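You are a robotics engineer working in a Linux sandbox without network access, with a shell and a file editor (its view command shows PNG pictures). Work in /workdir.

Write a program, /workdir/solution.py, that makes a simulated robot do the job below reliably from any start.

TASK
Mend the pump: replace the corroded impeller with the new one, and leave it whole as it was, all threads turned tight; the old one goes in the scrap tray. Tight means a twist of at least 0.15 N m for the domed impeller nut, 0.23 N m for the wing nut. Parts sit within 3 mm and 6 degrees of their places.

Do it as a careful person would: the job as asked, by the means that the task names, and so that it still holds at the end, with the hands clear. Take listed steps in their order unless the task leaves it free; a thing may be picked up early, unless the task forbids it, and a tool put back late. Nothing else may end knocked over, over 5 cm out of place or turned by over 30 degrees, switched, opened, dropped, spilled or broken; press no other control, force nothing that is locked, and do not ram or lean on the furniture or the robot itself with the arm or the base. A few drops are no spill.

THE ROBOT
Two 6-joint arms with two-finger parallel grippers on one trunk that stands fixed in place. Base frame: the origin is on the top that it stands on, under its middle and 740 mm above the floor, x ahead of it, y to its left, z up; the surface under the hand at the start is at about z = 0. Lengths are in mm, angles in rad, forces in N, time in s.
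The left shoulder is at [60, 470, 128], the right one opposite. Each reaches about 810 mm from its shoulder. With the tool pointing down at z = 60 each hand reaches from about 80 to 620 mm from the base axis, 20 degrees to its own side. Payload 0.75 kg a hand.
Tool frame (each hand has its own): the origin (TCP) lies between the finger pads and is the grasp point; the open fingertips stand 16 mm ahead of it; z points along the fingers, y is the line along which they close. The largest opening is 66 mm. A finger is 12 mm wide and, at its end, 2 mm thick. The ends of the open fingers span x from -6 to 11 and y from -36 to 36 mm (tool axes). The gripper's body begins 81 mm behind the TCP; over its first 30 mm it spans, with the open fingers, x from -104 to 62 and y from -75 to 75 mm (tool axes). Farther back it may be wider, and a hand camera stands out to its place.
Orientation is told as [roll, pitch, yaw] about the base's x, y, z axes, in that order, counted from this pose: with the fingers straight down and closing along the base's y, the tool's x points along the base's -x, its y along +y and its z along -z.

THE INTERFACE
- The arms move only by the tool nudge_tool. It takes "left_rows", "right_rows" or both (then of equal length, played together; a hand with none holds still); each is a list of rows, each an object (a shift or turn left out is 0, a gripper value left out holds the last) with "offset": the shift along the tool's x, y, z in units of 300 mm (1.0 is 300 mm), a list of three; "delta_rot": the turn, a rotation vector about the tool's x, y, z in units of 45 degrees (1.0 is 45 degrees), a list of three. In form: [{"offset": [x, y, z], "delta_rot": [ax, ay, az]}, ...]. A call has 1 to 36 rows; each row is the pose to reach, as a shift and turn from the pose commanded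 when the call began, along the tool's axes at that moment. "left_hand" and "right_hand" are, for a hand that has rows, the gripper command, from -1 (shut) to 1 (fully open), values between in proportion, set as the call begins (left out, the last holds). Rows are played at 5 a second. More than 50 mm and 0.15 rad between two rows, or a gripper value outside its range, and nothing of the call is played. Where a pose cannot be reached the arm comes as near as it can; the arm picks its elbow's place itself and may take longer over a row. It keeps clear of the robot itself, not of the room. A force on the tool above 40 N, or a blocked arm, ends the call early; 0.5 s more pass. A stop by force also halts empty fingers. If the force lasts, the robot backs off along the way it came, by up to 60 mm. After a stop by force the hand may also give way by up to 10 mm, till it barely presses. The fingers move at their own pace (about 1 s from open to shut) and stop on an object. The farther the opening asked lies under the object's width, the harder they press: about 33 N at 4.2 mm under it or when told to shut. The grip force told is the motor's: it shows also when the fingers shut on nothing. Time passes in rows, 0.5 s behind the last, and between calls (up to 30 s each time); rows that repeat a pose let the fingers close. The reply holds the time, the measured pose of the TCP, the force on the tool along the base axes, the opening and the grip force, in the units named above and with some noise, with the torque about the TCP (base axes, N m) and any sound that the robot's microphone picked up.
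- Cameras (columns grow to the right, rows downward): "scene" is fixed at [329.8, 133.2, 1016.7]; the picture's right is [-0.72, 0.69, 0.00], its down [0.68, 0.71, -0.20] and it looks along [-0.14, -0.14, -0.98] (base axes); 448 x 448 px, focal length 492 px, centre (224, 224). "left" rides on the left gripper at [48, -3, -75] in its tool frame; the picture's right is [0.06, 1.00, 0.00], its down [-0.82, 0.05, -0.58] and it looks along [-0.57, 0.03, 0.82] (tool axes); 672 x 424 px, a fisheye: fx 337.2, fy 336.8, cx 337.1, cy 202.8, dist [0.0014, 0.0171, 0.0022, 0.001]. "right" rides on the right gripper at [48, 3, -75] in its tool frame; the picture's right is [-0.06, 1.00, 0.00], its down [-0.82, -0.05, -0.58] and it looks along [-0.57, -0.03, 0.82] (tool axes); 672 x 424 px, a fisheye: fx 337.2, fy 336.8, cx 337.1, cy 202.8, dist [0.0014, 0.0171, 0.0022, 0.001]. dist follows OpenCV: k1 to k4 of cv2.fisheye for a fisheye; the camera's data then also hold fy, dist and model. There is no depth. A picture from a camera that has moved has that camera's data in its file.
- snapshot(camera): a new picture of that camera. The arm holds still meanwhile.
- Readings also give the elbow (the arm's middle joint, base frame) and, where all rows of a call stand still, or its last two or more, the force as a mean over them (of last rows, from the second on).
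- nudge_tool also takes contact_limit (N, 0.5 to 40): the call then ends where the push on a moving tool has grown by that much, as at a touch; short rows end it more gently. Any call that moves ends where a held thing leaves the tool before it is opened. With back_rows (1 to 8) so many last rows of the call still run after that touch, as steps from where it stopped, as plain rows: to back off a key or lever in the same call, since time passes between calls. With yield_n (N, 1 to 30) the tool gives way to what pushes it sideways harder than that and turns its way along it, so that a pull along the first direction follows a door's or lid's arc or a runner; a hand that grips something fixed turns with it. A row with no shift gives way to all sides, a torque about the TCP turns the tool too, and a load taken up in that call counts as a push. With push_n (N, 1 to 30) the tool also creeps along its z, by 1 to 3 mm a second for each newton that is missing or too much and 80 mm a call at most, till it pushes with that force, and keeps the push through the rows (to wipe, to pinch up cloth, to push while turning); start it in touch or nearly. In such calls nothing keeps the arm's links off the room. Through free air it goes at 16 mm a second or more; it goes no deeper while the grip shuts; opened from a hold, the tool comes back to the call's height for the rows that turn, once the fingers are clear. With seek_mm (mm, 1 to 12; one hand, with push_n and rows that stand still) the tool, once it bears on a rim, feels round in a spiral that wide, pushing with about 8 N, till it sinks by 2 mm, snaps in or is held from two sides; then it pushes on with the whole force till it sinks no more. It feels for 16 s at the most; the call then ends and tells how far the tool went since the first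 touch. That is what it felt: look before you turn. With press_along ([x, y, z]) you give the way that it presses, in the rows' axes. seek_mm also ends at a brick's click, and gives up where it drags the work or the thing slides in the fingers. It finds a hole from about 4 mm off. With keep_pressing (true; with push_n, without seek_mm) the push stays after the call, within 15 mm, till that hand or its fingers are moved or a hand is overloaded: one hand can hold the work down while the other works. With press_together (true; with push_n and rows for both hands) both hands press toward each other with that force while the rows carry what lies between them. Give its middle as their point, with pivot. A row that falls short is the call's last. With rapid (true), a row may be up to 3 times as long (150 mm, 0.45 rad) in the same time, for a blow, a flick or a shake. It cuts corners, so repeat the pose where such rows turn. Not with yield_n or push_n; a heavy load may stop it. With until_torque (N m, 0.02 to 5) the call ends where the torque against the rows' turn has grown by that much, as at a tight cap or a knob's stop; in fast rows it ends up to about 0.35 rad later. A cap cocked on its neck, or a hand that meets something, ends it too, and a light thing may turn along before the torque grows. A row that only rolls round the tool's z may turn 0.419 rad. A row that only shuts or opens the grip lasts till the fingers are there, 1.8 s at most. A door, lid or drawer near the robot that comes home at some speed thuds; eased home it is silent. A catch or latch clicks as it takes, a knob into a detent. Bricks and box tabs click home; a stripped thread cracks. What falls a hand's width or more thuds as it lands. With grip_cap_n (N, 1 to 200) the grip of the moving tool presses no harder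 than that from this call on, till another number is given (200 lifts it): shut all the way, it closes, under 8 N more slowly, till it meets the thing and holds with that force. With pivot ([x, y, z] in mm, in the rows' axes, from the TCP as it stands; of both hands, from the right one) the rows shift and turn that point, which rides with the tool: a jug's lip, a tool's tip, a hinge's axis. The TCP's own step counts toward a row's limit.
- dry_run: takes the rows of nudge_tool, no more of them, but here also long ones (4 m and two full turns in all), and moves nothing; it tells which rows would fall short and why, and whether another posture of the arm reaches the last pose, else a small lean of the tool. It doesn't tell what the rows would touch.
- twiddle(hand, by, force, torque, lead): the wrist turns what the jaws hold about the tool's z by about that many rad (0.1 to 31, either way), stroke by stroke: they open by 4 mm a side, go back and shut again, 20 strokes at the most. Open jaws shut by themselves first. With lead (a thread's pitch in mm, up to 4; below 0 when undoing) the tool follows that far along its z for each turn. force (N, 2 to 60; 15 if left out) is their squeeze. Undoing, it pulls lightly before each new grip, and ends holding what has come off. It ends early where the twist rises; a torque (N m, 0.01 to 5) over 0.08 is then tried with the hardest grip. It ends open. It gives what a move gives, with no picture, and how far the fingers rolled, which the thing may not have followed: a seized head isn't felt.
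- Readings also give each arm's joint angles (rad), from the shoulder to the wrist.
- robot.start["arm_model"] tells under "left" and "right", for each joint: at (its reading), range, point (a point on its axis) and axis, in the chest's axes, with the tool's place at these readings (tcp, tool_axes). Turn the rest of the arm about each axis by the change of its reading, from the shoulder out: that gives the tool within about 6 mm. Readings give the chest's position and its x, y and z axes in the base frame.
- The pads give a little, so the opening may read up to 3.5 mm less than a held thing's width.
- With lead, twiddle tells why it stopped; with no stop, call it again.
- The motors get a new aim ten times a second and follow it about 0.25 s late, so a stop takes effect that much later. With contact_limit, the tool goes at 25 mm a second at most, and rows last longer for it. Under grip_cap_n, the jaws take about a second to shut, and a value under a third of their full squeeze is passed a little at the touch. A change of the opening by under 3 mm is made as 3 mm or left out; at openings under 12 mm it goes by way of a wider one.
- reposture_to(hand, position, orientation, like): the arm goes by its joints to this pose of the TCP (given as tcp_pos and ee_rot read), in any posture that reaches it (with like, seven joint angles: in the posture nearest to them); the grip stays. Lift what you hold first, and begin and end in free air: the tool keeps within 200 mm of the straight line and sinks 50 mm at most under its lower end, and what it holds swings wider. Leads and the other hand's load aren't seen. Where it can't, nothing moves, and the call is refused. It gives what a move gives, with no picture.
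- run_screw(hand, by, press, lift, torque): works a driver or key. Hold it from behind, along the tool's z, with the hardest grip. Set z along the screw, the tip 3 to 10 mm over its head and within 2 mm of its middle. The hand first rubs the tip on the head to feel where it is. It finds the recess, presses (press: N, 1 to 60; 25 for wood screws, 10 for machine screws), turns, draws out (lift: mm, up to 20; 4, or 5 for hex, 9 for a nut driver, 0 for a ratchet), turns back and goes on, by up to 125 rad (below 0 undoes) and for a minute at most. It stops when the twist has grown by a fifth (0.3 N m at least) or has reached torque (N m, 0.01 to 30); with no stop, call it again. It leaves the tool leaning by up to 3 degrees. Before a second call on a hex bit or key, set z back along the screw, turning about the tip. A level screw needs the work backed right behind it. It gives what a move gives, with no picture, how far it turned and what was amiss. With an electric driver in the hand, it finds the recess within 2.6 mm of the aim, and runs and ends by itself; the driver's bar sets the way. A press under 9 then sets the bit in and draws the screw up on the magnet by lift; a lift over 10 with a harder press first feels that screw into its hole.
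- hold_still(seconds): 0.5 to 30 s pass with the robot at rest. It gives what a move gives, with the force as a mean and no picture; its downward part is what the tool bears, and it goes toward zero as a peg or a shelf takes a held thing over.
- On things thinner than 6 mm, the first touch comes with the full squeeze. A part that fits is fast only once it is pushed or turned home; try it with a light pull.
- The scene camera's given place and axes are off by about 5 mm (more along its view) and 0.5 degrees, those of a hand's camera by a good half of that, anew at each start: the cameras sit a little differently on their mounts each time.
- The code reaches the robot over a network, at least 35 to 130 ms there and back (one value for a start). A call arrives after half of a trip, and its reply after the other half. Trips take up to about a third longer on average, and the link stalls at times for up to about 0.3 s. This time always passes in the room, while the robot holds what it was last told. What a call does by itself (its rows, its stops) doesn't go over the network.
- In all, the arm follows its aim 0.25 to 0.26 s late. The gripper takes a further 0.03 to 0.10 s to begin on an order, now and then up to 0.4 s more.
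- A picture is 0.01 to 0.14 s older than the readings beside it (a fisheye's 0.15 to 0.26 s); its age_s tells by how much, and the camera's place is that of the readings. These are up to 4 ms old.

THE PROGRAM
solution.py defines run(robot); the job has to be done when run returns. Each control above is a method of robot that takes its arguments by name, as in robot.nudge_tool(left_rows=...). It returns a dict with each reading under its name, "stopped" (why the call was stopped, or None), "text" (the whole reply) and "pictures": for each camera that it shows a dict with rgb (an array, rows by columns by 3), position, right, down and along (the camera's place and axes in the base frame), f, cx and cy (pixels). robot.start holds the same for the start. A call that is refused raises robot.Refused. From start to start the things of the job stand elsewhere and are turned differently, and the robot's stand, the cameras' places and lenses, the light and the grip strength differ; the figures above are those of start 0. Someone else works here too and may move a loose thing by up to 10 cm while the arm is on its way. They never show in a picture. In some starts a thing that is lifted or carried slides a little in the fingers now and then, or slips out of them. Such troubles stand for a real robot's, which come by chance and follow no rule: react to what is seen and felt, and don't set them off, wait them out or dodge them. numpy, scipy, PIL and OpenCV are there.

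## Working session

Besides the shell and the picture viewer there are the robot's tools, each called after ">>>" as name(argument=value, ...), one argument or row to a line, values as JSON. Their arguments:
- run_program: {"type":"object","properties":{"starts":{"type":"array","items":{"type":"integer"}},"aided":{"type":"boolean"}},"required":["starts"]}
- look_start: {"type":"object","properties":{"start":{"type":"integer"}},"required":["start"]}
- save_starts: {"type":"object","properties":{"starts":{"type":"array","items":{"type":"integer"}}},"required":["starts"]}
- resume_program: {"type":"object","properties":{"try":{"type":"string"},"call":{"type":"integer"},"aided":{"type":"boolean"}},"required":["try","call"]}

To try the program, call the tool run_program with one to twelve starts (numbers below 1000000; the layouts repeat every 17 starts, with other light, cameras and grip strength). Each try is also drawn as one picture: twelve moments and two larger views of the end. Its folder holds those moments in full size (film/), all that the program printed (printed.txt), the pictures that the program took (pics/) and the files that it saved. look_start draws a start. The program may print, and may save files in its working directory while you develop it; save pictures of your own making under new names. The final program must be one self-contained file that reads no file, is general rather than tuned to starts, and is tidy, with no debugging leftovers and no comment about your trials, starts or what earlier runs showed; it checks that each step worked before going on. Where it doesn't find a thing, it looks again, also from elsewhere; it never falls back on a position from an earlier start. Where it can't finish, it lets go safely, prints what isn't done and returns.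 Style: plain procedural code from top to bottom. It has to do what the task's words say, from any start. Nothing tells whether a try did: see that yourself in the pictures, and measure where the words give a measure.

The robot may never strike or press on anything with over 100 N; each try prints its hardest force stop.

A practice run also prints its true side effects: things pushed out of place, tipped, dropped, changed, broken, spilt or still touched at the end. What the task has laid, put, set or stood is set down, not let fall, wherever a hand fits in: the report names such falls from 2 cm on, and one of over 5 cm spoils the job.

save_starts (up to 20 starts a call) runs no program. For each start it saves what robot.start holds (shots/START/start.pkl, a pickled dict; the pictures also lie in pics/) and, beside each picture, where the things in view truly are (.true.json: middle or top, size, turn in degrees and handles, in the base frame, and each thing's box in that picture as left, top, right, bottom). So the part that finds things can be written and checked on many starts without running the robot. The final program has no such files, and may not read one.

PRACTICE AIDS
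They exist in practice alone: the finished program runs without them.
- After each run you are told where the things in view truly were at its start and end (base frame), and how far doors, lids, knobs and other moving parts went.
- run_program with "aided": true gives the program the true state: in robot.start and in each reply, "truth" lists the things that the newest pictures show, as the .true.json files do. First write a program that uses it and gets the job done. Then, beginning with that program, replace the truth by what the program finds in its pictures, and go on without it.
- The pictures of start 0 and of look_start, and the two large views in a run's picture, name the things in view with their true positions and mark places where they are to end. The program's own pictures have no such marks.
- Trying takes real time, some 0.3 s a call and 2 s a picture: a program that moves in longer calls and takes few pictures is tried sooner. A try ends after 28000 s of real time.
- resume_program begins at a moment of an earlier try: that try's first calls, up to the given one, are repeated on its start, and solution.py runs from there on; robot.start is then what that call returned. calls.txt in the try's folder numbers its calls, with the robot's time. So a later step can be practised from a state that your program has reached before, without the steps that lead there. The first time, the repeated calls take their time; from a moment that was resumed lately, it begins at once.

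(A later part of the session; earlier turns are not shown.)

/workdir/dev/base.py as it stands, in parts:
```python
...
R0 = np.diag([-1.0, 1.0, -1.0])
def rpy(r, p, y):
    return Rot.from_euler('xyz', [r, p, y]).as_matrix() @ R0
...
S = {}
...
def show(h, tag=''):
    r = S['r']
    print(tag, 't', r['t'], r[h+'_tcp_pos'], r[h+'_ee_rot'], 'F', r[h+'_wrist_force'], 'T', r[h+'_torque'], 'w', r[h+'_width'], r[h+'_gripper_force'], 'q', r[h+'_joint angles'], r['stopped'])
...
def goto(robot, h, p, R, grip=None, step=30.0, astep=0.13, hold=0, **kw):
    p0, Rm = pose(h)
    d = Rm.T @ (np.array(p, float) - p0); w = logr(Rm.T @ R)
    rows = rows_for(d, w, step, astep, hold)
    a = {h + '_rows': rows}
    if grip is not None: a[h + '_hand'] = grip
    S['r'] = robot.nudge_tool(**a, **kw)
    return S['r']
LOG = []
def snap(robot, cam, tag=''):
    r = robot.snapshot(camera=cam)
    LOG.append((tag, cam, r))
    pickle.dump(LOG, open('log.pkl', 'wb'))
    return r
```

>>> run_program(
  starts=[6],
  aided=true,
)

```text
start 6: the program ran to its end; ended at 25 s after 18 calls; force stops 0; side effects: none; picture: runs/002_start6/film.png
truly, at the start (base frame, mm): new impeller middle [174.0, -48.0, 10.0], turned 167.0 degrees; blue pump casing middle [172.0, 70.0, 125.0], turned -90.0 degrees; domed impeller nut middle [160.0, 70.0, 136.0], turned -90.0 degrees; wing nut middle [160.0, 128.0, 138.0], turned -90.0 degrees; wing nut middle [160.0, 12.0, 138.0], turned -90.0 degrees; scrap top [111.0, -201.0, 4.0], turned -68.0 degrees; pump leaflet middle [416.0, 44.0, 133.0], turned -89.0 degrees; twenty tooth gear middle [400.0, 350.0, 10.0], turned -82.0 degrees; scrap tray middle [111.0, -201.0, 16.0], turned -68.0 degrees
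truly, at the end (base frame, mm): new impeller middle [174.0, -48.0, 10.0], turned 167.0 degrees; blue pump casing middle [172.0, 70.0, 125.0], turned -90.0 degrees; domed impeller nut middle [160.0, 70.0, 136.0], turned -90.0 degrees; wing nut middle [160.0, 128.0, 138.0], turned -90.0 degrees; wing nut middle [160.0, 12.0, 138.0], turned -90.0 degrees; scrap top [111.0, -201.0, 4.0], turned -68.0 degrees; pump leaflet middle [416.0, 44.0, 133.0], turned -89.0 degrees; twenty tooth gear middle [400.0, 350.0, 10.0], turned -82.0 degrees; scrap tray middle [111.0, -201.0, 16.0], turned -68.0 degrees
0
left_joint angles: [0.874, 0.166, 0.0, 1.126, 0.0, 1.868, 0.871]
left_elbow: [128.9, 387.1, 414.0]
right_tcp_pos: [248.5, -301.2, 300.1]
right_ee_rot: [0.009, 0.002, -0.004]
right_wrist_force: [1.8, 0.3, 1.5]
right_torque: [0.03, -0.05, -0.02]
right_width: 65.9
right_gripper_force: 0.1
right_joint angles: [0.724, -0.326, 0.0, 1.667, 0.007, 1.798, 0.73]
right_elbow: [29.8, -496.0, 431.0]
right joints allow a turn about the tool's z of: [2.269, -3.665]
chest position: [0.1, -0.0, 128.0]
chest axes: [[1.0, 0.0, 0.0], [0.0, 1.0, 0.0], [0.0, 0.0, 1.0]]
dict_keys(['stopped', 'text', 't', 'left_tcp_pos', 'left_ee_rot', 'left_wrist_force', 'left_torque', 'left_width', 'left_gripper_force', 'left_joint angles', 'left_elbow', 'right_tcp_pos', 'right_ee_rot', 'right_wrist_force', 'right_torque', 'right_width', 'right_gripper_force', 'right_joint angles', 'right_elbow', "right joints allow a turn about the tool's z of", 'chest position', 'chest axes', 'truth', 'pictures']) dict_keys([])
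 t 4.0 [227.8, 61.6, 299.4] [0.011, -0.496, -0.009] F [-0.7, 1.6, -2.1] T [0.06, 0.02, -0.01] w 65.9 0.0 q [1.395, 0.22, 0.0, 1.126, -0.49, 1.693, 1.3] None
taken
dict_keys(['stopped', 'text', 'taken', 'truth', 'pictures'])
 t 5.4 [181.6, 66.0, 259.1] [-0.003, -0.019, 0.005] F [-0.1, -2.7, 0.4] T [0.04, -0.05, 0.03] w 65.9 0.0 q [1.286, 0.223, 0.0, 1.175, -0.017, 1.735, 1.288] None
 t 6.6 [162.6, 70.4, 188.0] [0.012, 0.007, -0.005] F [0.8, -2.8, -0.4] T [0.01, 0.0, -0.05] w 65.9 0.1 q [1.318, 0.194, 0.0, 1.456, 0.003, 1.508, 1.312] None
 t 9.9 [160.0, 70.1, 189.2] [-0.003, -0.005, -1.553] F [0.6, -3.0, 1.2] T [0.01, -0.01, 0.04] w 65.9 0.1 q [1.323, 0.18, 0.0, 1.47, 0.005, 1.489, -0.232] None
 t 10.9 [157.3, 125.7, 175.4] [-0.004, -0.005, -1.578] F [0.4, -2.3, 0.9] T [-0.01, 0.02, 0.01] w 65.9 0.1 q [1.293, 0.007, 0.0, 1.74, 0.005, 1.391, -0.286] None
 t 14.2 [158.6, 131.3, 175.8] [0.004, -0.004, -0.016] F [0.9, -1.6, 0.0] T [0.03, 0.0, -0.02] w 65.9 0.0 q [1.29, -0.005, 0.0, 1.752, -0.003, 1.398, 1.274] None
 t 17.4 [160.0, 129.4, 176.2] [0.0, 0.007, 1.562] F [-0.5, 1.5, -1.0] T [0.0, 0.03, -0.05] w 65.9 0.0 q [1.285, -0.005, 0.0, 1.751, 0.002, 1.388, 2.845] None
 t 23.1 [159.8, 196.5, 200.9] [-0.002, -0.003, -1.545] F [0.3, -1.4, 0.8] T [-0.02, 0.01, 0.02] w 65.9 0.1 q [1.22, -0.22, 0.0, 1.902, 0.002, 1.457, -0.326] None
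 t 24.5 [160.9, 200.7, 115.2] [0.005, -0.009, -1.576] F [0.0, -1.2, -0.7] T [0.04, 0.02, 0.04] w 65.9 0.0 q [1.213, -0.162, 0.0, 2.14, -0.002, 1.155, -0.361] None
```

```bash
cd /workdir; ls -R runs | head -60; cat runs/002_start6/calls.txt; head -30 runs/002_start6/printed.txt | cut -c1-400
```

```text
runs:
002_start6

runs/002_start6:
calls.txt
film
film.png
log.pkl
pics
printed.txt
solution.py

runs/002_start6/film:
00_0s.png
01_0s.png
02_5s.png
03_5s.png
04_11s.png
05_11s.png
06_17s.png
07_17s.png
08_23s.png
09_23s.png
10_25s.png
11_25s.png

runs/002_start6/pics:
000_left.json
000_left.png
000_right.json
000_right.png
000_scene.json
000_scene.png
003_left.json
003_left.png
006_left.json
006_left.png
008_left.json
008_left.png
010_left.json
010_left.png
013_left.json
013_left.png
015_left.json
015_left.png
018_left.json
018_left.png
022_left.json
022_left.png
1 2.4 s nudge_tool
2 4.0 s nudge_tool
3 4.0 s snapshot
4 5.4 s nudge_tool
5 5.4 s snapshot
6 6.6 s nudge_tool
7 6.7 s snapshot
8 9.9 s nudge_tool
9 9.9 s snapshot
10 10.9 s nudge_tool
11 11.0 s snapshot
12 14.2 s nudge_tool
13 14.2 s snapshot
14 17.4 s nudge_tool
15 17.5 s snapshot
16 23.1 s nudge_tool
17 24.5 s nudge_tool
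18 24.5 s snapshot
[('new impeller', [174.0, -48.0, 10.0]), ('blue pump casing', [172.0, 70.0, 125.0]), ('domed impeller nut', [160.0, 70.0, 136.0]), ('wing nut', [160.0, 128.0, 138.0]), ('wing nut', [160.0, 12.0, 138.0]), ('scrap', None), ('pump leaflet', [416.0, 44.0, 133.0]), ('twenty tooth gear', [400.0, 350.0, 10.0]), ('scrap tray', [111.0, -201.0, 16.0])]
t: 2.4
left_tcp_pos: [312.1, 168.2, 296.7]
left_ee_rot: [0.014, 0.012, -0.003]
left_wrist_force: [0.6, -0.5, 0.1]
left_torque: [-0.04, -0.01, -0.03]
left_width: 65.9
left_gripper_force: 0.0
left_joint angles: [0.874, 0.166, 0.0, 1.126, 0.0, 1.868, 0.871]
left_elbow: [128.9, 387.1, 414.0]
right_tcp_pos: [248.5, -301.2, 300.1]
right_ee_rot: [0.009, 0.002, -0.004]
right_wrist_force: [1.8, 0.3, 1.5]
right_torque: [0.03, -0.05, -0.02]
right_width: 65.9
right_gripper_force: 0.1
right_joint angles: [0.724, -0.326, 0.0, 1.667, 0.007, 1.798, 0.73]
right_elbow: [29.8, -496.0, 431.0]
right joints allow a turn about the tool's z of: [2.269, -3.665]
chest position: [0.1, -0.0, 128.0]
chest axes: [[1.0, 0.0, 0.0], [0.0, 1.0, 0.0], [0.0, 0.0, 1.0]]
dict_keys(['stopped', 'text', 't', 'left_tcp_pos', 'left_ee_rot', 'left_wrist_force', 'left_torque', 'left_width', 'left_gripper_force', 'left_joint angles', 'left_elbow', 'right_tcp_pos', 'right_ee_rot', 'right_wrist_force', 'right_torque', 'right_width', 'right_gripper_force', 'right_joint angles', 'right_elbow', "right joints allow a turn about the tool's z of", 'chest position', 'chest axes', 
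 t 4.0 [227.8, 61.6, 299.4] [0.011, -0.496, -0.009] F [-0.7, 1.6, -2.1] T [0.06, 0.02, -0.01] w 65.9 0.0 q [1.395, 0.22, 0.0, 1.126, -0.49, 1.693, 1.3] None
taken
dict_keys(['stopped', 'text', 'taken', 'truth', 'pictures'])
 t 5.4 [181.6, 66.0, 259.1] [-0.003, -0.019, 0.005] F [-0.1, -2.7, 0.4] T [0.04, -0.05, 0.03] w 65.9 0.0 q [1.286, 0.223, 0.0, 1.175, -0.017, 1.735, 1.288] None
 t 6.6 [162.6, 70.4, 188.0] [0.012, 0.007, -0.005] F [0.8, -2.8, -0.4] T [0.01, 0.0, -0.05] w 65.9 0.1 q [1.318, 0.194, 0.0, 1.456, 0.003, 1.508, 1.312] None
 t 9.9 [160.0, 70.1, 189.2] [-0.003, -0.005, -1.553] F [0.6, -3.0, 1.2] T [0.01, -0.01, 0.04] w 65.9 0.1 q [1.323, 0.18, 0.0, 1.47, 0.005, 1.489, -0.232] None
 t 10.9 [157.3, 125.7, 175.4] [-0.004, -0.005, -1.578] F [0.4, -2.3, 0.9] T [-0.01, 0.02, 0.01] w 65.9 0.1 q [1.293, 0.007, 0.0, 1.74, 0.005, 1.391, -0.286] None
 t 14.2 [158.6, 131.3, 175.8] [0.004, -0.004, -0.016] F [0.9, -1.6, 0.0] T [0.03, 0.0, -0.02] w 65.9 0.0 q [1.29, -0.005, 0.0, 1.752, -0.003, 1.398, 1.274] None
```

```bash
cd /workdir; cat > dev/mont.py <<'E'
import sys, numpy as np
from PIL import Image, ImageDraw
# usage: mont.py out cols scale files...
out, cols, sc = sys.argv[1], int(sys.argv[2]), float(sys.argv[3])
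ims=[]
for f in sys.argv[4:]:
    crop=None
    if '@' in f:
        f,c=f.split('@'); crop=tuple(map(int,c.split(',')))
    im=Image.open(f).convert('RGB')
    if crop: im=im.crop(crop)
    im=im.resize((int(im.width*sc),int(im.height*sc)),Image.LANCZOS if sc<1 else Image.BICUBIC)
    ImageDraw.Draw(im).text((3,3),'/'.join(f.split('/')[-3:]).replace('pics/',''),fill=(0,255,0))
    ims.append(im)
w=max(i.width for i in ims);h=max(i.height for i in ims)
rows=(len(ims)+cols-1)//cols
M=Image.new('RGB',(w*cols,h*rows))
for k,i in enumerate(ims): M.paste(i,((k%cols)*w,(k//cols)*h))
M.save(out)
E
P=runs/002_start6/pics; python3 dev/mont.py pics/a.png 2 1 $P/003_left.png $P/006_left.png $P/008_left.png $P/010_left.png $P/013_left.png $P/015_left.png $P/018_left.png $P/022_left.png
```

```text
(no output)
```

View /workdir/pics/a.png

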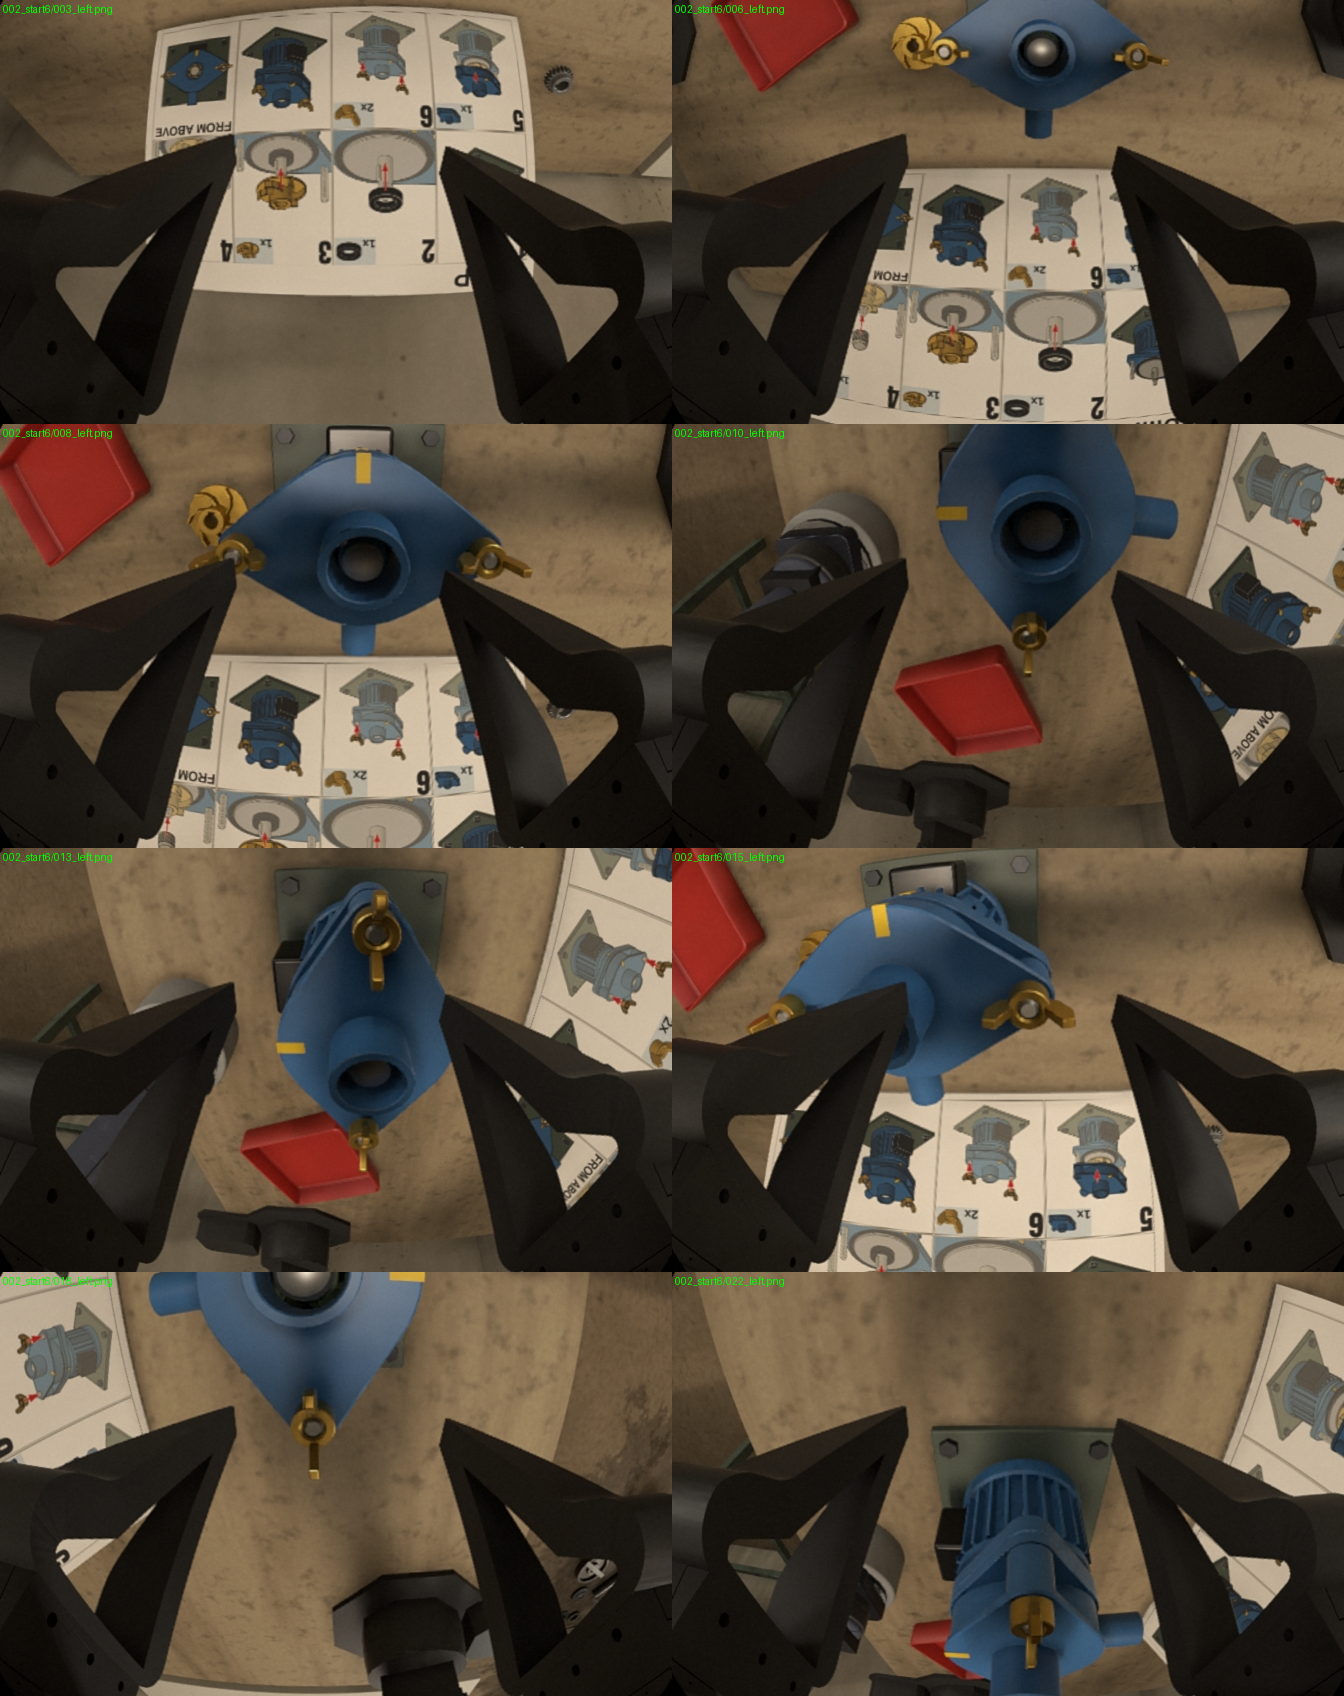

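```bash
cd /workdir && cat > dev/e2.py <<'E'
def look(robot, h, cam, target, yaw_up, tag=''):
    # put the camera at cam, looking at target through the gap above the fingers
    pass
def run(robot):
    S['r'] = robot.start
    h = 'left'
    r = goto(robot, 'right', [174, -48, 200], rpy(0, 0, 0))
    r = goto(robot, 'right', [190, -48, 60], rpy(0, 0, 0)); show('right')
    snap(robot, 'right', 'imp')
    r = goto(robot, 'right', [222, -48, 40], rpy(0, 0, 0)); show('right')
    snap(robot, 'right', 'imp')
    r = goto(robot, 'right', [174, -48, 45], rpy(0, 0, 1.0)); show('right')
    snap(robot, 'right', 'imp')
    r = goto(robot, 'right', [174, -90, 200], rpy(0, 0, 1.0)); show('right')
    r = goto(robot, 'right', [250, -300, 300], rpy(0, 0, 0))
    for y in (190, 90, -10, -110):
        goto(robot, h, [350, y, 270], rpy(0, -0.6, 0)); show(h)
        r = snap(robot, h, 'leaflet')
    goto(robot, h, [300, 70, 280], rpy(0, 0, 0)); show(h)
    goto(robot, h, [160, 170, 250], rpy(0, 0, -1.57)); show(h)
    goto(robot, h, [160, 170, 170], rpy(-0.7, 0, 0) @ R0.T @ rpy(0, 0, -1.57)); show(h)
    snap(robot, h, 'side')
    goto(robot, h, [160, 175, 150], rpy(-0.9, 0, 0) @ R0.T @ rpy(0, 0, -1.57)); show(h)
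    snap(robot, h, 'side')
E
cat dev/base.py dev/e2.py > solution.py
```

```text
(no output)
```

>>> run_program(
  starts=[6],
  aided=true,
)

```text
start 6: the program ran to its end; ended at 24 s after 23 calls; force stops 0; side effects: none; picture: runs/003_start6/film.png
truly, at the start (base frame, mm): new impeller middle [174.0, -48.0, 10.0], turned 167.0 degrees; blue pump casing middle [172.0, 70.0, 125.0], turned -90.0 degrees; domed impeller nut middle [160.0, 70.0, 136.0], turned -90.0 degrees; wing nut middle [160.0, 128.0, 138.0], turned -90.0 degrees; wing nut middle [160.0, 12.0, 138.0], turned -90.0 degrees; scrap top [111.0, -201.0, 4.0], turned -68.0 degrees; pump leaflet middle [416.0, 44.0, 133.0], turned -89.0 degrees; twenty tooth gear middle [400.0, 350.0, 10.0], turned -82.0 degrees; scrap tray middle [111.0, -201.0, 16.0], turned -68.0 degrees
truly, at the end (base frame, mm): new impeller middle [173.0, -50.0, 10.0], turned 166.0 degrees; blue pump casing middle [171.0, 70.0, 125.0], turned -90.0 degrees; domed impeller nut middle [160.0, 70.0, 136.0], turned -90.0 degrees; wing nut middle [160.0, 128.0, 138.0], turned -90.0 degrees; wing nut middle [160.0, 12.0, 138.0], turned -96.0 degrees; scrap top [111.0, -201.0, 4.0], turned -68.0 degrees; pump leaflet middle [416.0, 44.0, 133.0], turned -89.0 degrees; twenty tooth gear middle [400.0, 350.0, 10.0], turned -82.0 degrees; scrap tray middle [111.0, -201.0, 16.0], turned -68.0 degrees
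 t 3.2 [196.8, -45.4, 77.0] [0.037, -0.016, -0.025] F [2.7, 0.3, 5.0] T [0.19, 0.19, -0.09] w 65.9 0.1 q [1.26, 0.354, 0.0, 1.599, -0.003, 1.147, 1.285] None
 t 4.2 [212.5, -53.1, 28.7] [-0.03, 0.014, 0.021] F [-1.8, -2.1, 0.1] T [0.0, -0.01, -0.01] w 65.9 0.0 q [1.22, 0.459, 0.0, 1.604, 0.002, 1.112, 1.197] None
 t 6.5 [212.2, -57.0, 35.6] [-0.019, 0.006, 0.899] F [11.4, -1.0, -2.2] T [0.19, 0.91, -0.48] w 65.9 0.1 q [1.225, 0.424, 0.0, 1.637, -0.019, 1.091, 0.333] None
 t 8.4 [146.5, -87.6, 198.6] [0.01, 0.011, 1.089] F [-0.3, 0.5, -1.7] T [0.02, -0.01, -0.05] w 65.9 0.0 q [1.342, 0.117, 0.0, 1.524, 0.012, 1.51, 0.251] None
 t 12.3 [350.8, 189.3, 267.2] [0.009, -0.583, -0.005] F [1.0, -2.1, 1.2] T [-0.03, 0.05, 0.0] w 65.9 0.1 q [1.0, -0.082, 0.0, 1.646, -0.508, 1.281, 1.072] None
 t 13.8 [346.0, 94.0, 272.8] [-0.003, -0.607, -0.003] F [-1.1, 1.8, -0.7] T [0.01, 0.01, -0.02] w 65.9 0.1 q [1.14, 0.185, 0.0, 1.302, -0.552, 1.396, 1.161] None
 t 15.3 [351.2, -10.7, 271.1] [0.0, -0.609, 0.011] F [-1.9, 4.4, -1.8] T [-0.02, 0.0, 0.01] w 65.9 0.1 q [1.218, 0.674, 0.0, 0.522, -0.572, 1.691, 1.082] None
 t 16.2 [351.6, -19.7, 274.1] [-0.018, -0.608, 0.023] F [-0.8, 0.6, -0.4] T [-0.04, 0.01, -0.02] w 65.9 0.1 q [1.222, 0.805, 0.0, 0.262, -0.579, 1.796, 1.025] None
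 t 17.9 [301.9, 62.8, 270.4] [0.021, -0.002, -0.002] F [2.3, -3.0, 1.4] T [0.01, -0.03, 0.05] w 65.9 0.1 q [1.04, 0.506, 0.0, 0.696, -0.012, 1.957, 1.033] None
 t 21.0 [164.0, 176.6, 255.8] [0.003, -0.009, -1.566] F [0.2, -2.5, 0.7] T [0.03, 0.01, 0.02] w 65.9 0.0 q [1.23, -0.162, 0.0, 1.66, -0.002, 1.635, -0.335] None
 t 23.0 [154.7, 169.1, 172.0] [-0.005, -0.698, -1.585] F [1.2, -2.8, 1.1] T [0.04, 0.02, 0.0] w 65.9 0.0 q [1.054, -0.48, 0.0, 2.377, 0.541, 0.695, -0.857] None
 t 24.0 [160.7, 173.6, 151.2] [0.009, -0.902, -1.581] F [0.8, -1.0, 0.3] T [-0.02, 0.0, -0.02] w 65.9 0.1 q [0.948, -0.496, 0.0, 2.573, 1.096, 0.539, -1.457] None
```

```bash
cd /workdir; P=runs/003_start6/pics; ls $P/*.png; python3 dev/mont.py pics/a.png 2 1 $(ls $P/*.png | grep -v 000_)
```

```text
runs/003_start6/pics/000_left.png
runs/003_start6/pics/000_right.png
runs/003_start6/pics/000_scene.png
runs/003_start6/pics/003_right.png
runs/003_start6/pics/005_right.png
runs/003_start6/pics/008_right.png
runs/003_start6/pics/013_left.png
runs/003_start6/pics/015_left.png
runs/003_start6/pics/017_left.png
runs/003_start6/pics/019_left.png
runs/003_start6/pics/025_left.png
runs/003_start6/pics/027_left.png
```

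View /workdir/pics/a.png

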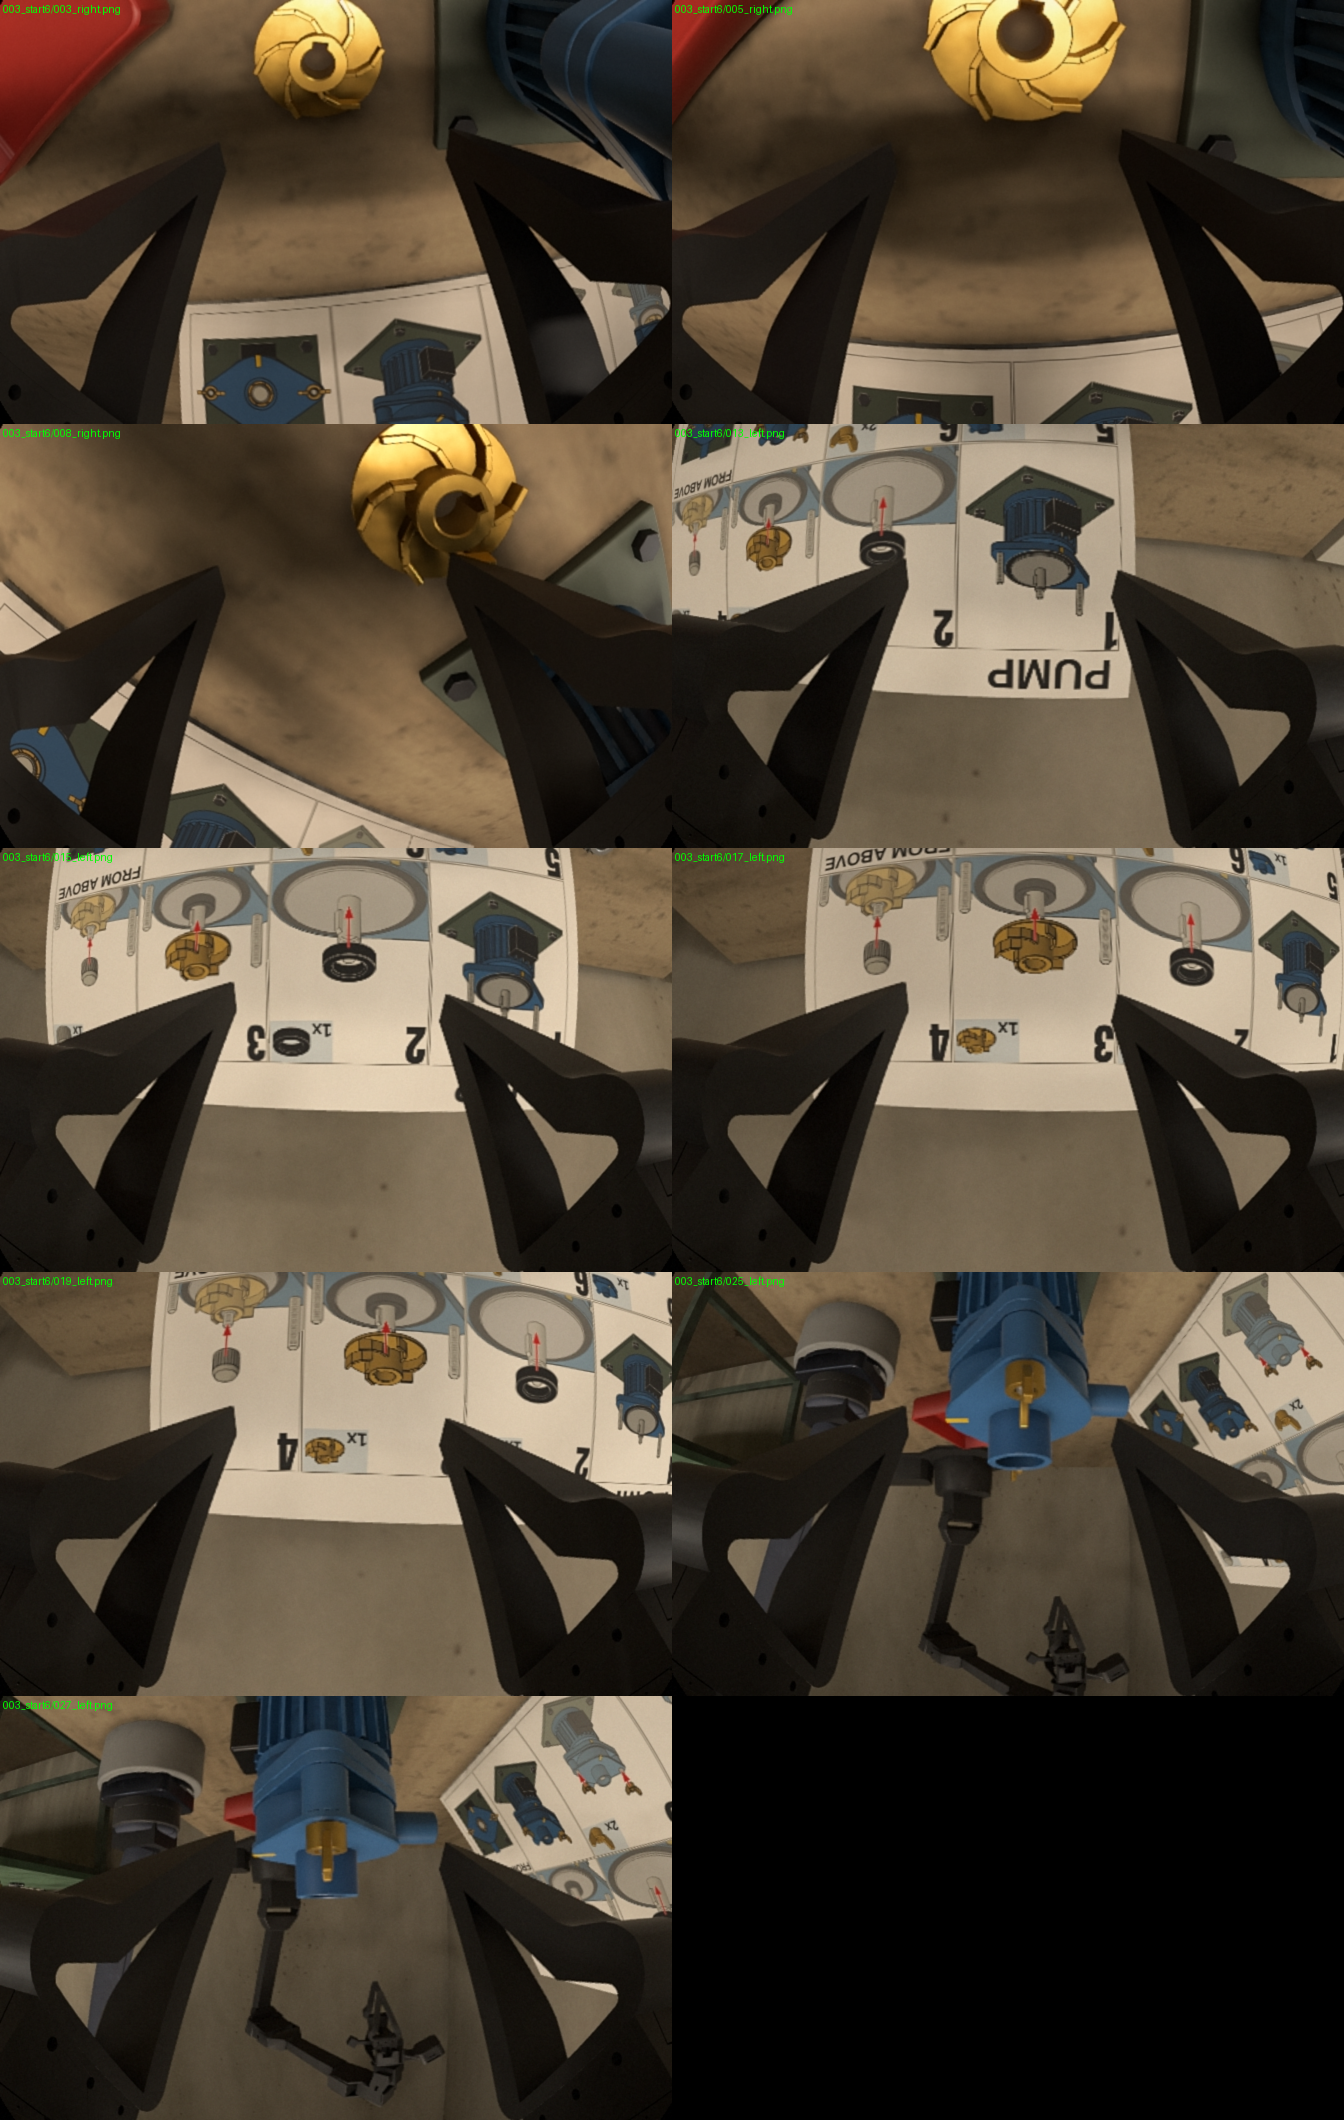

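View /workdir/runs/003_start6/film.png

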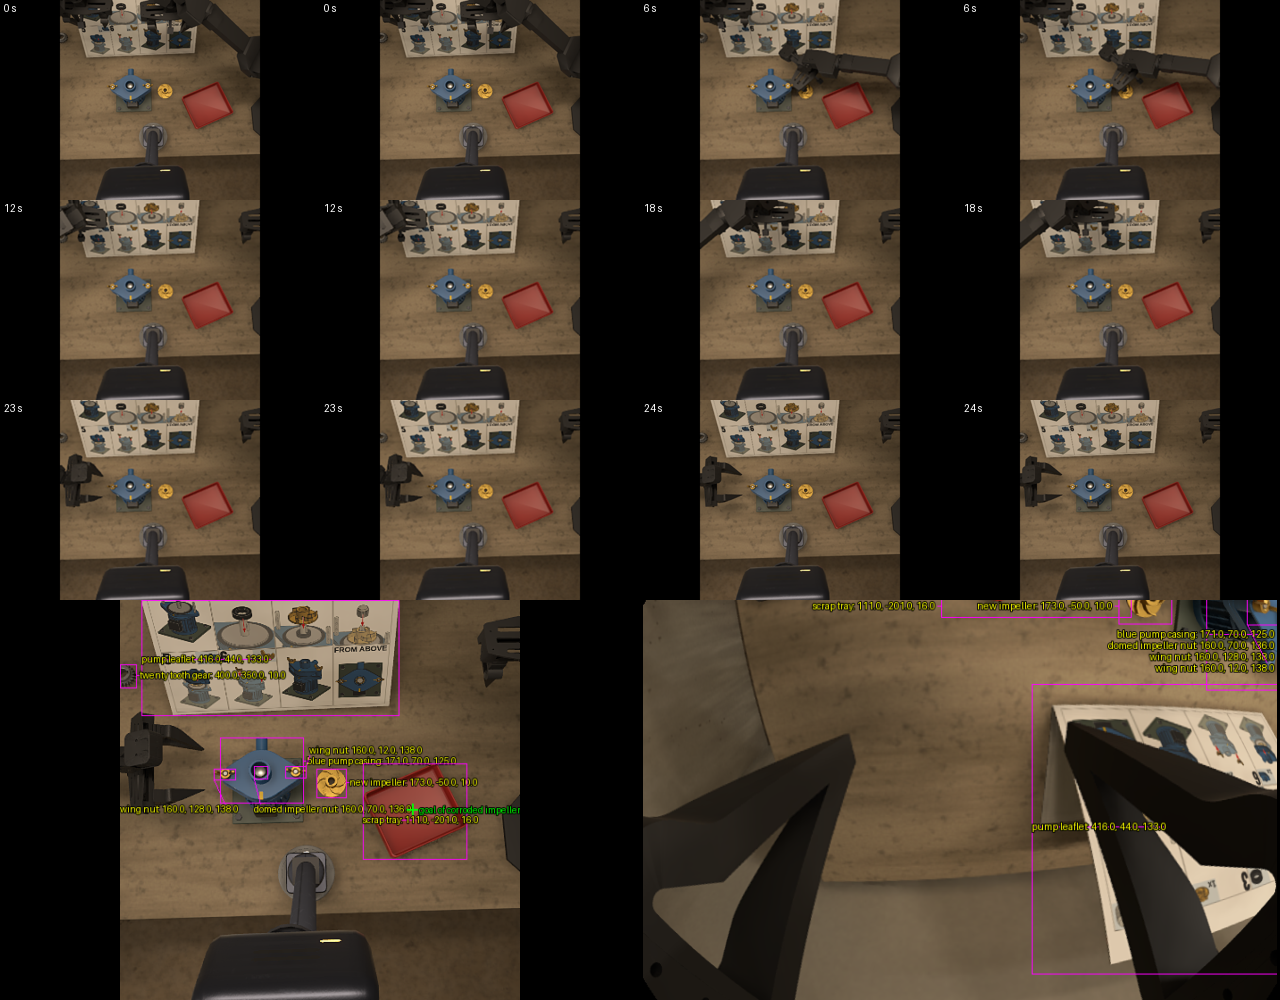

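```bash
cd /workdir
cat > dev/e3.py <<'E'
def run(robot):
    S['r'] = robot.start
    h = 'left'
    r = goto(robot, 'right', [250, -300, 300], rpy(0, 0, 0))
    P = np.array([160, 70, 0.])
    def view(off, R):
        goto(robot, h, P + off, R, hold=2); show(h)
        r = snap(robot, h, 'v'); LOG[-1] = LOG[-1] + (S['r'],)
    for yaw in (0, -0.8, -1.57, -2.4, -3.14, -3.9):
        c, s = np.cos(yaw), np.sin(yaw)
        view([-10*c, -10*s, 215], rpy(0, 0, yaw))
        view([-25*c, -25*s, 180], rpy(0, 0, yaw))
    goto(robot, h, P + [0, 0, 200], rpy(0, 0, -2.0))
    for yaw in (-1.57, 0, 0.8, 1.5):
        c, s = np.cos(yaw), np.sin(yaw)
        view([-10*c, -10*s, 215], rpy(0, 0, yaw))
        view([-25*c, -25*s, 180], rpy(0, 0, yaw))
    for yaw in (0, -1.57, -3.14):
        view([0, 58, 180], rpy(0, 0, yaw))
    for yaw in (-3.14, -1.57, 0):
        view([0, -58, 180], rpy(0, 0, yaw))
    view([0, 0, 220], rpy(0, 0, -1.57))
    view([0, 130, 200], rpy(0, 0, -1.57))
    view([0, 130, 100], rpy(0, 0, -1.57))
    view([0, 200, 100], rpy(0, 0, -1.57))
    view([0, 200, 40], rpy(0, 0, -1.57))
    view([80, 170, 100], rpy(0, 0, -2.0))
    view([-70, 170, 100], rpy(0, 0, -1.1))
    for g in (0.6, 0.2, -0.2, -0.5, -1):
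        S['r'] = robot.nudge_tool(left_rows=[{}]*5, left_hand=g); show(h)
        r = snap(robot, h, 'g'); LOG[-1] = LOG[-1] + (S['r'],)
    pickle.dump(LOG, open('log.pkl', 'wb'))
E
cat dev/base.py dev/e3.py > solution.py
```

```text
(no output)
```

>>> run_program(
  starts=[6],
  aided=true,
)

```text
start 6: the program ran to its end; ended at 89 s after 78 calls; force stops 0; side effects: none; picture: runs/004_start6/film.png
truly, at the start (base frame, mm): new impeller middle [174.0, -48.0, 10.0], turned 167.0 degrees; blue pump casing middle [172.0, 70.0, 125.0], turned -90.0 degrees; domed impeller nut middle [160.0, 70.0, 136.0], turned -90.0 degrees; wing nut middle [160.0, 128.0, 138.0], turned -90.0 degrees; wing nut middle [160.0, 12.0, 138.0], turned -90.0 degrees; scrap top [111.0, -201.0, 4.0], turned -68.0 degrees; pump leaflet middle [416.0, 44.0, 133.0], turned -89.0 degrees; twenty tooth gear middle [400.0, 350.0, 10.0], turned -82.0 degrees; scrap tray middle [111.0, -201.0, 16.0], turned -68.0 degrees
truly, at the end (base frame, mm): new impeller middle [174.0, -48.0, 10.0], turned 167.0 degrees; blue pump casing middle [172.0, 70.0, 125.0], turned -90.0 degrees; domed impeller nut middle [160.0, 70.0, 136.0], turned -90.0 degrees; wing nut middle [160.0, 128.0, 138.0], turned -90.0 degrees; wing nut middle [160.0, 12.0, 138.0], turned -90.0 degrees; scrap top [111.0, -201.0, 4.0], turned -68.0 degrees; scrap tray middle [111.0, -201.0, 16.0], turned -68.0 degrees; twenty tooth gear middle [400.0, 350.0, 10.0], turned -82.0 degrees; pump leaflet middle [416.0, 44.0, 133.0], turned -89.0 degrees
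1, 0.01] w 65.9 0.1 q [1.285, 0.003, 0.0, 1.728, 0.0, 1.41, -1.857] None
 t 56.7 [164.9, 17.1, 183.4] [0.004, 0.0, 3.142] F [-0.3, 2.7, -0.5] T [0.05, 0.0, -0.02] w 65.9 0.0 q [1.344, 0.372, 0.0, 1.208, -0.002, 1.559, -1.799] None
 t 60.4 [158.5, 10.6, 179.9] [0.004, -0.002, -1.574] F [0.3, 4.1, -1.2] T [0.01, 0.01, -0.04] w 65.9 0.1 q [1.361, 0.391, 0.0, 1.189, -0.002, 1.559, -0.215] None
 t 64.1 [156.5, 9.1, 179.5] [0.0, -0.002, -0.004] F [0.5, 0.0, -0.4] T [-0.07, 0.02, -0.06] w 65.9 0.1 q [1.365, 0.396, 0.0, 1.183, -0.002, 1.56, 1.361] None
 t 67.8 [158.3, 67.2, 216.0] [-0.002, 0.01, -1.564] F [-0.1, -2.8, 0.8] T [-0.06, 0.01, 0.05] w 65.9 0.0 q [1.332, 0.195, 0.0, 1.358, 0.0, 1.599, -0.232] None
 t 69.9 [160.5, 200.9, 203.1] [-0.004, -0.014, -1.567] F [0.2, -1.9, 0.8] T [0.0, -0.04, 0.03] w 65.9 0.1 q [1.208, -0.239, 0.0, 1.913, 0.007, 1.457, -0.361] None
 t 71.8 [162.3, 200.3, 102.3] [0.007, -0.01, -1.573] F [0.2, -0.5, -0.1] T [-0.02, -0.02, -0.04] w 65.9 0.0 q [1.21, -0.143, 0.0, 2.166, -0.003, 1.107, -0.361] None
 t 73.5 [159.7, 268.9, 99.7] [0.0, 0.005, -1.569] F [-0.5, -1.0, 0.4] T [0.01, -0.01, 0.04] w 65.9 0.1 q [1.112, -0.342, 0.0, 2.365, -0.002, 1.124, -0.457] None
 t 75.0 [158.7, 269.8, 41.9] [0.002, -0.007, -1.569] F [0.9, -0.8, 1.2] T [0.02, -0.06, -0.01] w 65.9 0.0 q [1.112, -0.223, 0.0, 2.491, 0.0, 0.869, -0.457] None
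 t 76.8 [235.2, 244.6, 94.8] [-0.014, 0.005, -2.002] F [-0.6, 1.7, -0.1] T [-0.03, -0.04, 0.03] w 65.9 0.2 q [0.909, -0.122, 0.0, 2.173, 0.002, 1.107, -1.094] None
 t 79.3 [97.0, 237.0, 100.9] [0.007, -0.005, -1.105] F [0.3, -1.6, 0.0] T [-0.05, 0.03, -0.01] w 65.9 0.1 q [1.421, -0.309, 0.0, 2.334, -0.01, 1.115, 0.321] None
 t 81.2 [96.6, 237.4, 101.2] [0.007, -0.007, -1.105] F [0.7, -0.9, 0.6] T [-0.01, -0.01, -0.01] w 52.9 0.0 q [1.422, -0.312, 0.0, 2.334, -0.009, 1.117, 0.321] None
 t 83.1 [96.5, 237.2, 101.1] [0.005, -0.008, -1.103] F [0.7, -0.8, 0.7] T [-0.01, -0.01, -0.05] w 40.0 0.2 q [1.422, -0.312, 0.0, 2.335, -0.007, 1.114, 0.321] None
 t 85.4 [95.9, 238.6, 101.1] [0.007, -0.002, -1.103] F [0.3, -0.6, 0.5] T [0.01, -0.07, 0.01] w 25.9 0.0 q [1.422, -0.312, 0.0, 2.335, -0.007, 1.121, 0.321] None
 t 87.5 [95.7, 238.6, 101.1] [0.007, -0.002, -1.103] F [-0.2, 0.1, 0.4] T [0.02, -0.03, 0.01] w 16.9 0.1 q [1.422, -0.312, 0.0, 2.335, -0.007, 1.121, 0.321] None
 t 89.3 [95.7, 238.7, 101.1] [0.008, -0.002, -1.101] F [-0.2, -1.4, 0.8] T [0.0, -0.01, 0.02] w 0.0 25.1 q [1.424, -0.312, 0.0, 2.335, -0.009, 1.121, 0.325] None
```

```bash
cd /workdir; P=runs/004_start6/pics; L=($(ls $P/*.png | grep -v 000_)); echo ${#L[@]}; python3 dev/mont.py pics/a.png 3 0.75 ${L[0]} ${L[1]} ${L[3]} ${L[5]} ${L[9]} ${L[11]} ${L[22]} ${L[28]} ${L[29]} ${L[30]} ${L[31]} ${L[32]} ${L[34]} ${L[36]} ${L[37]}
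```

```text
38
```

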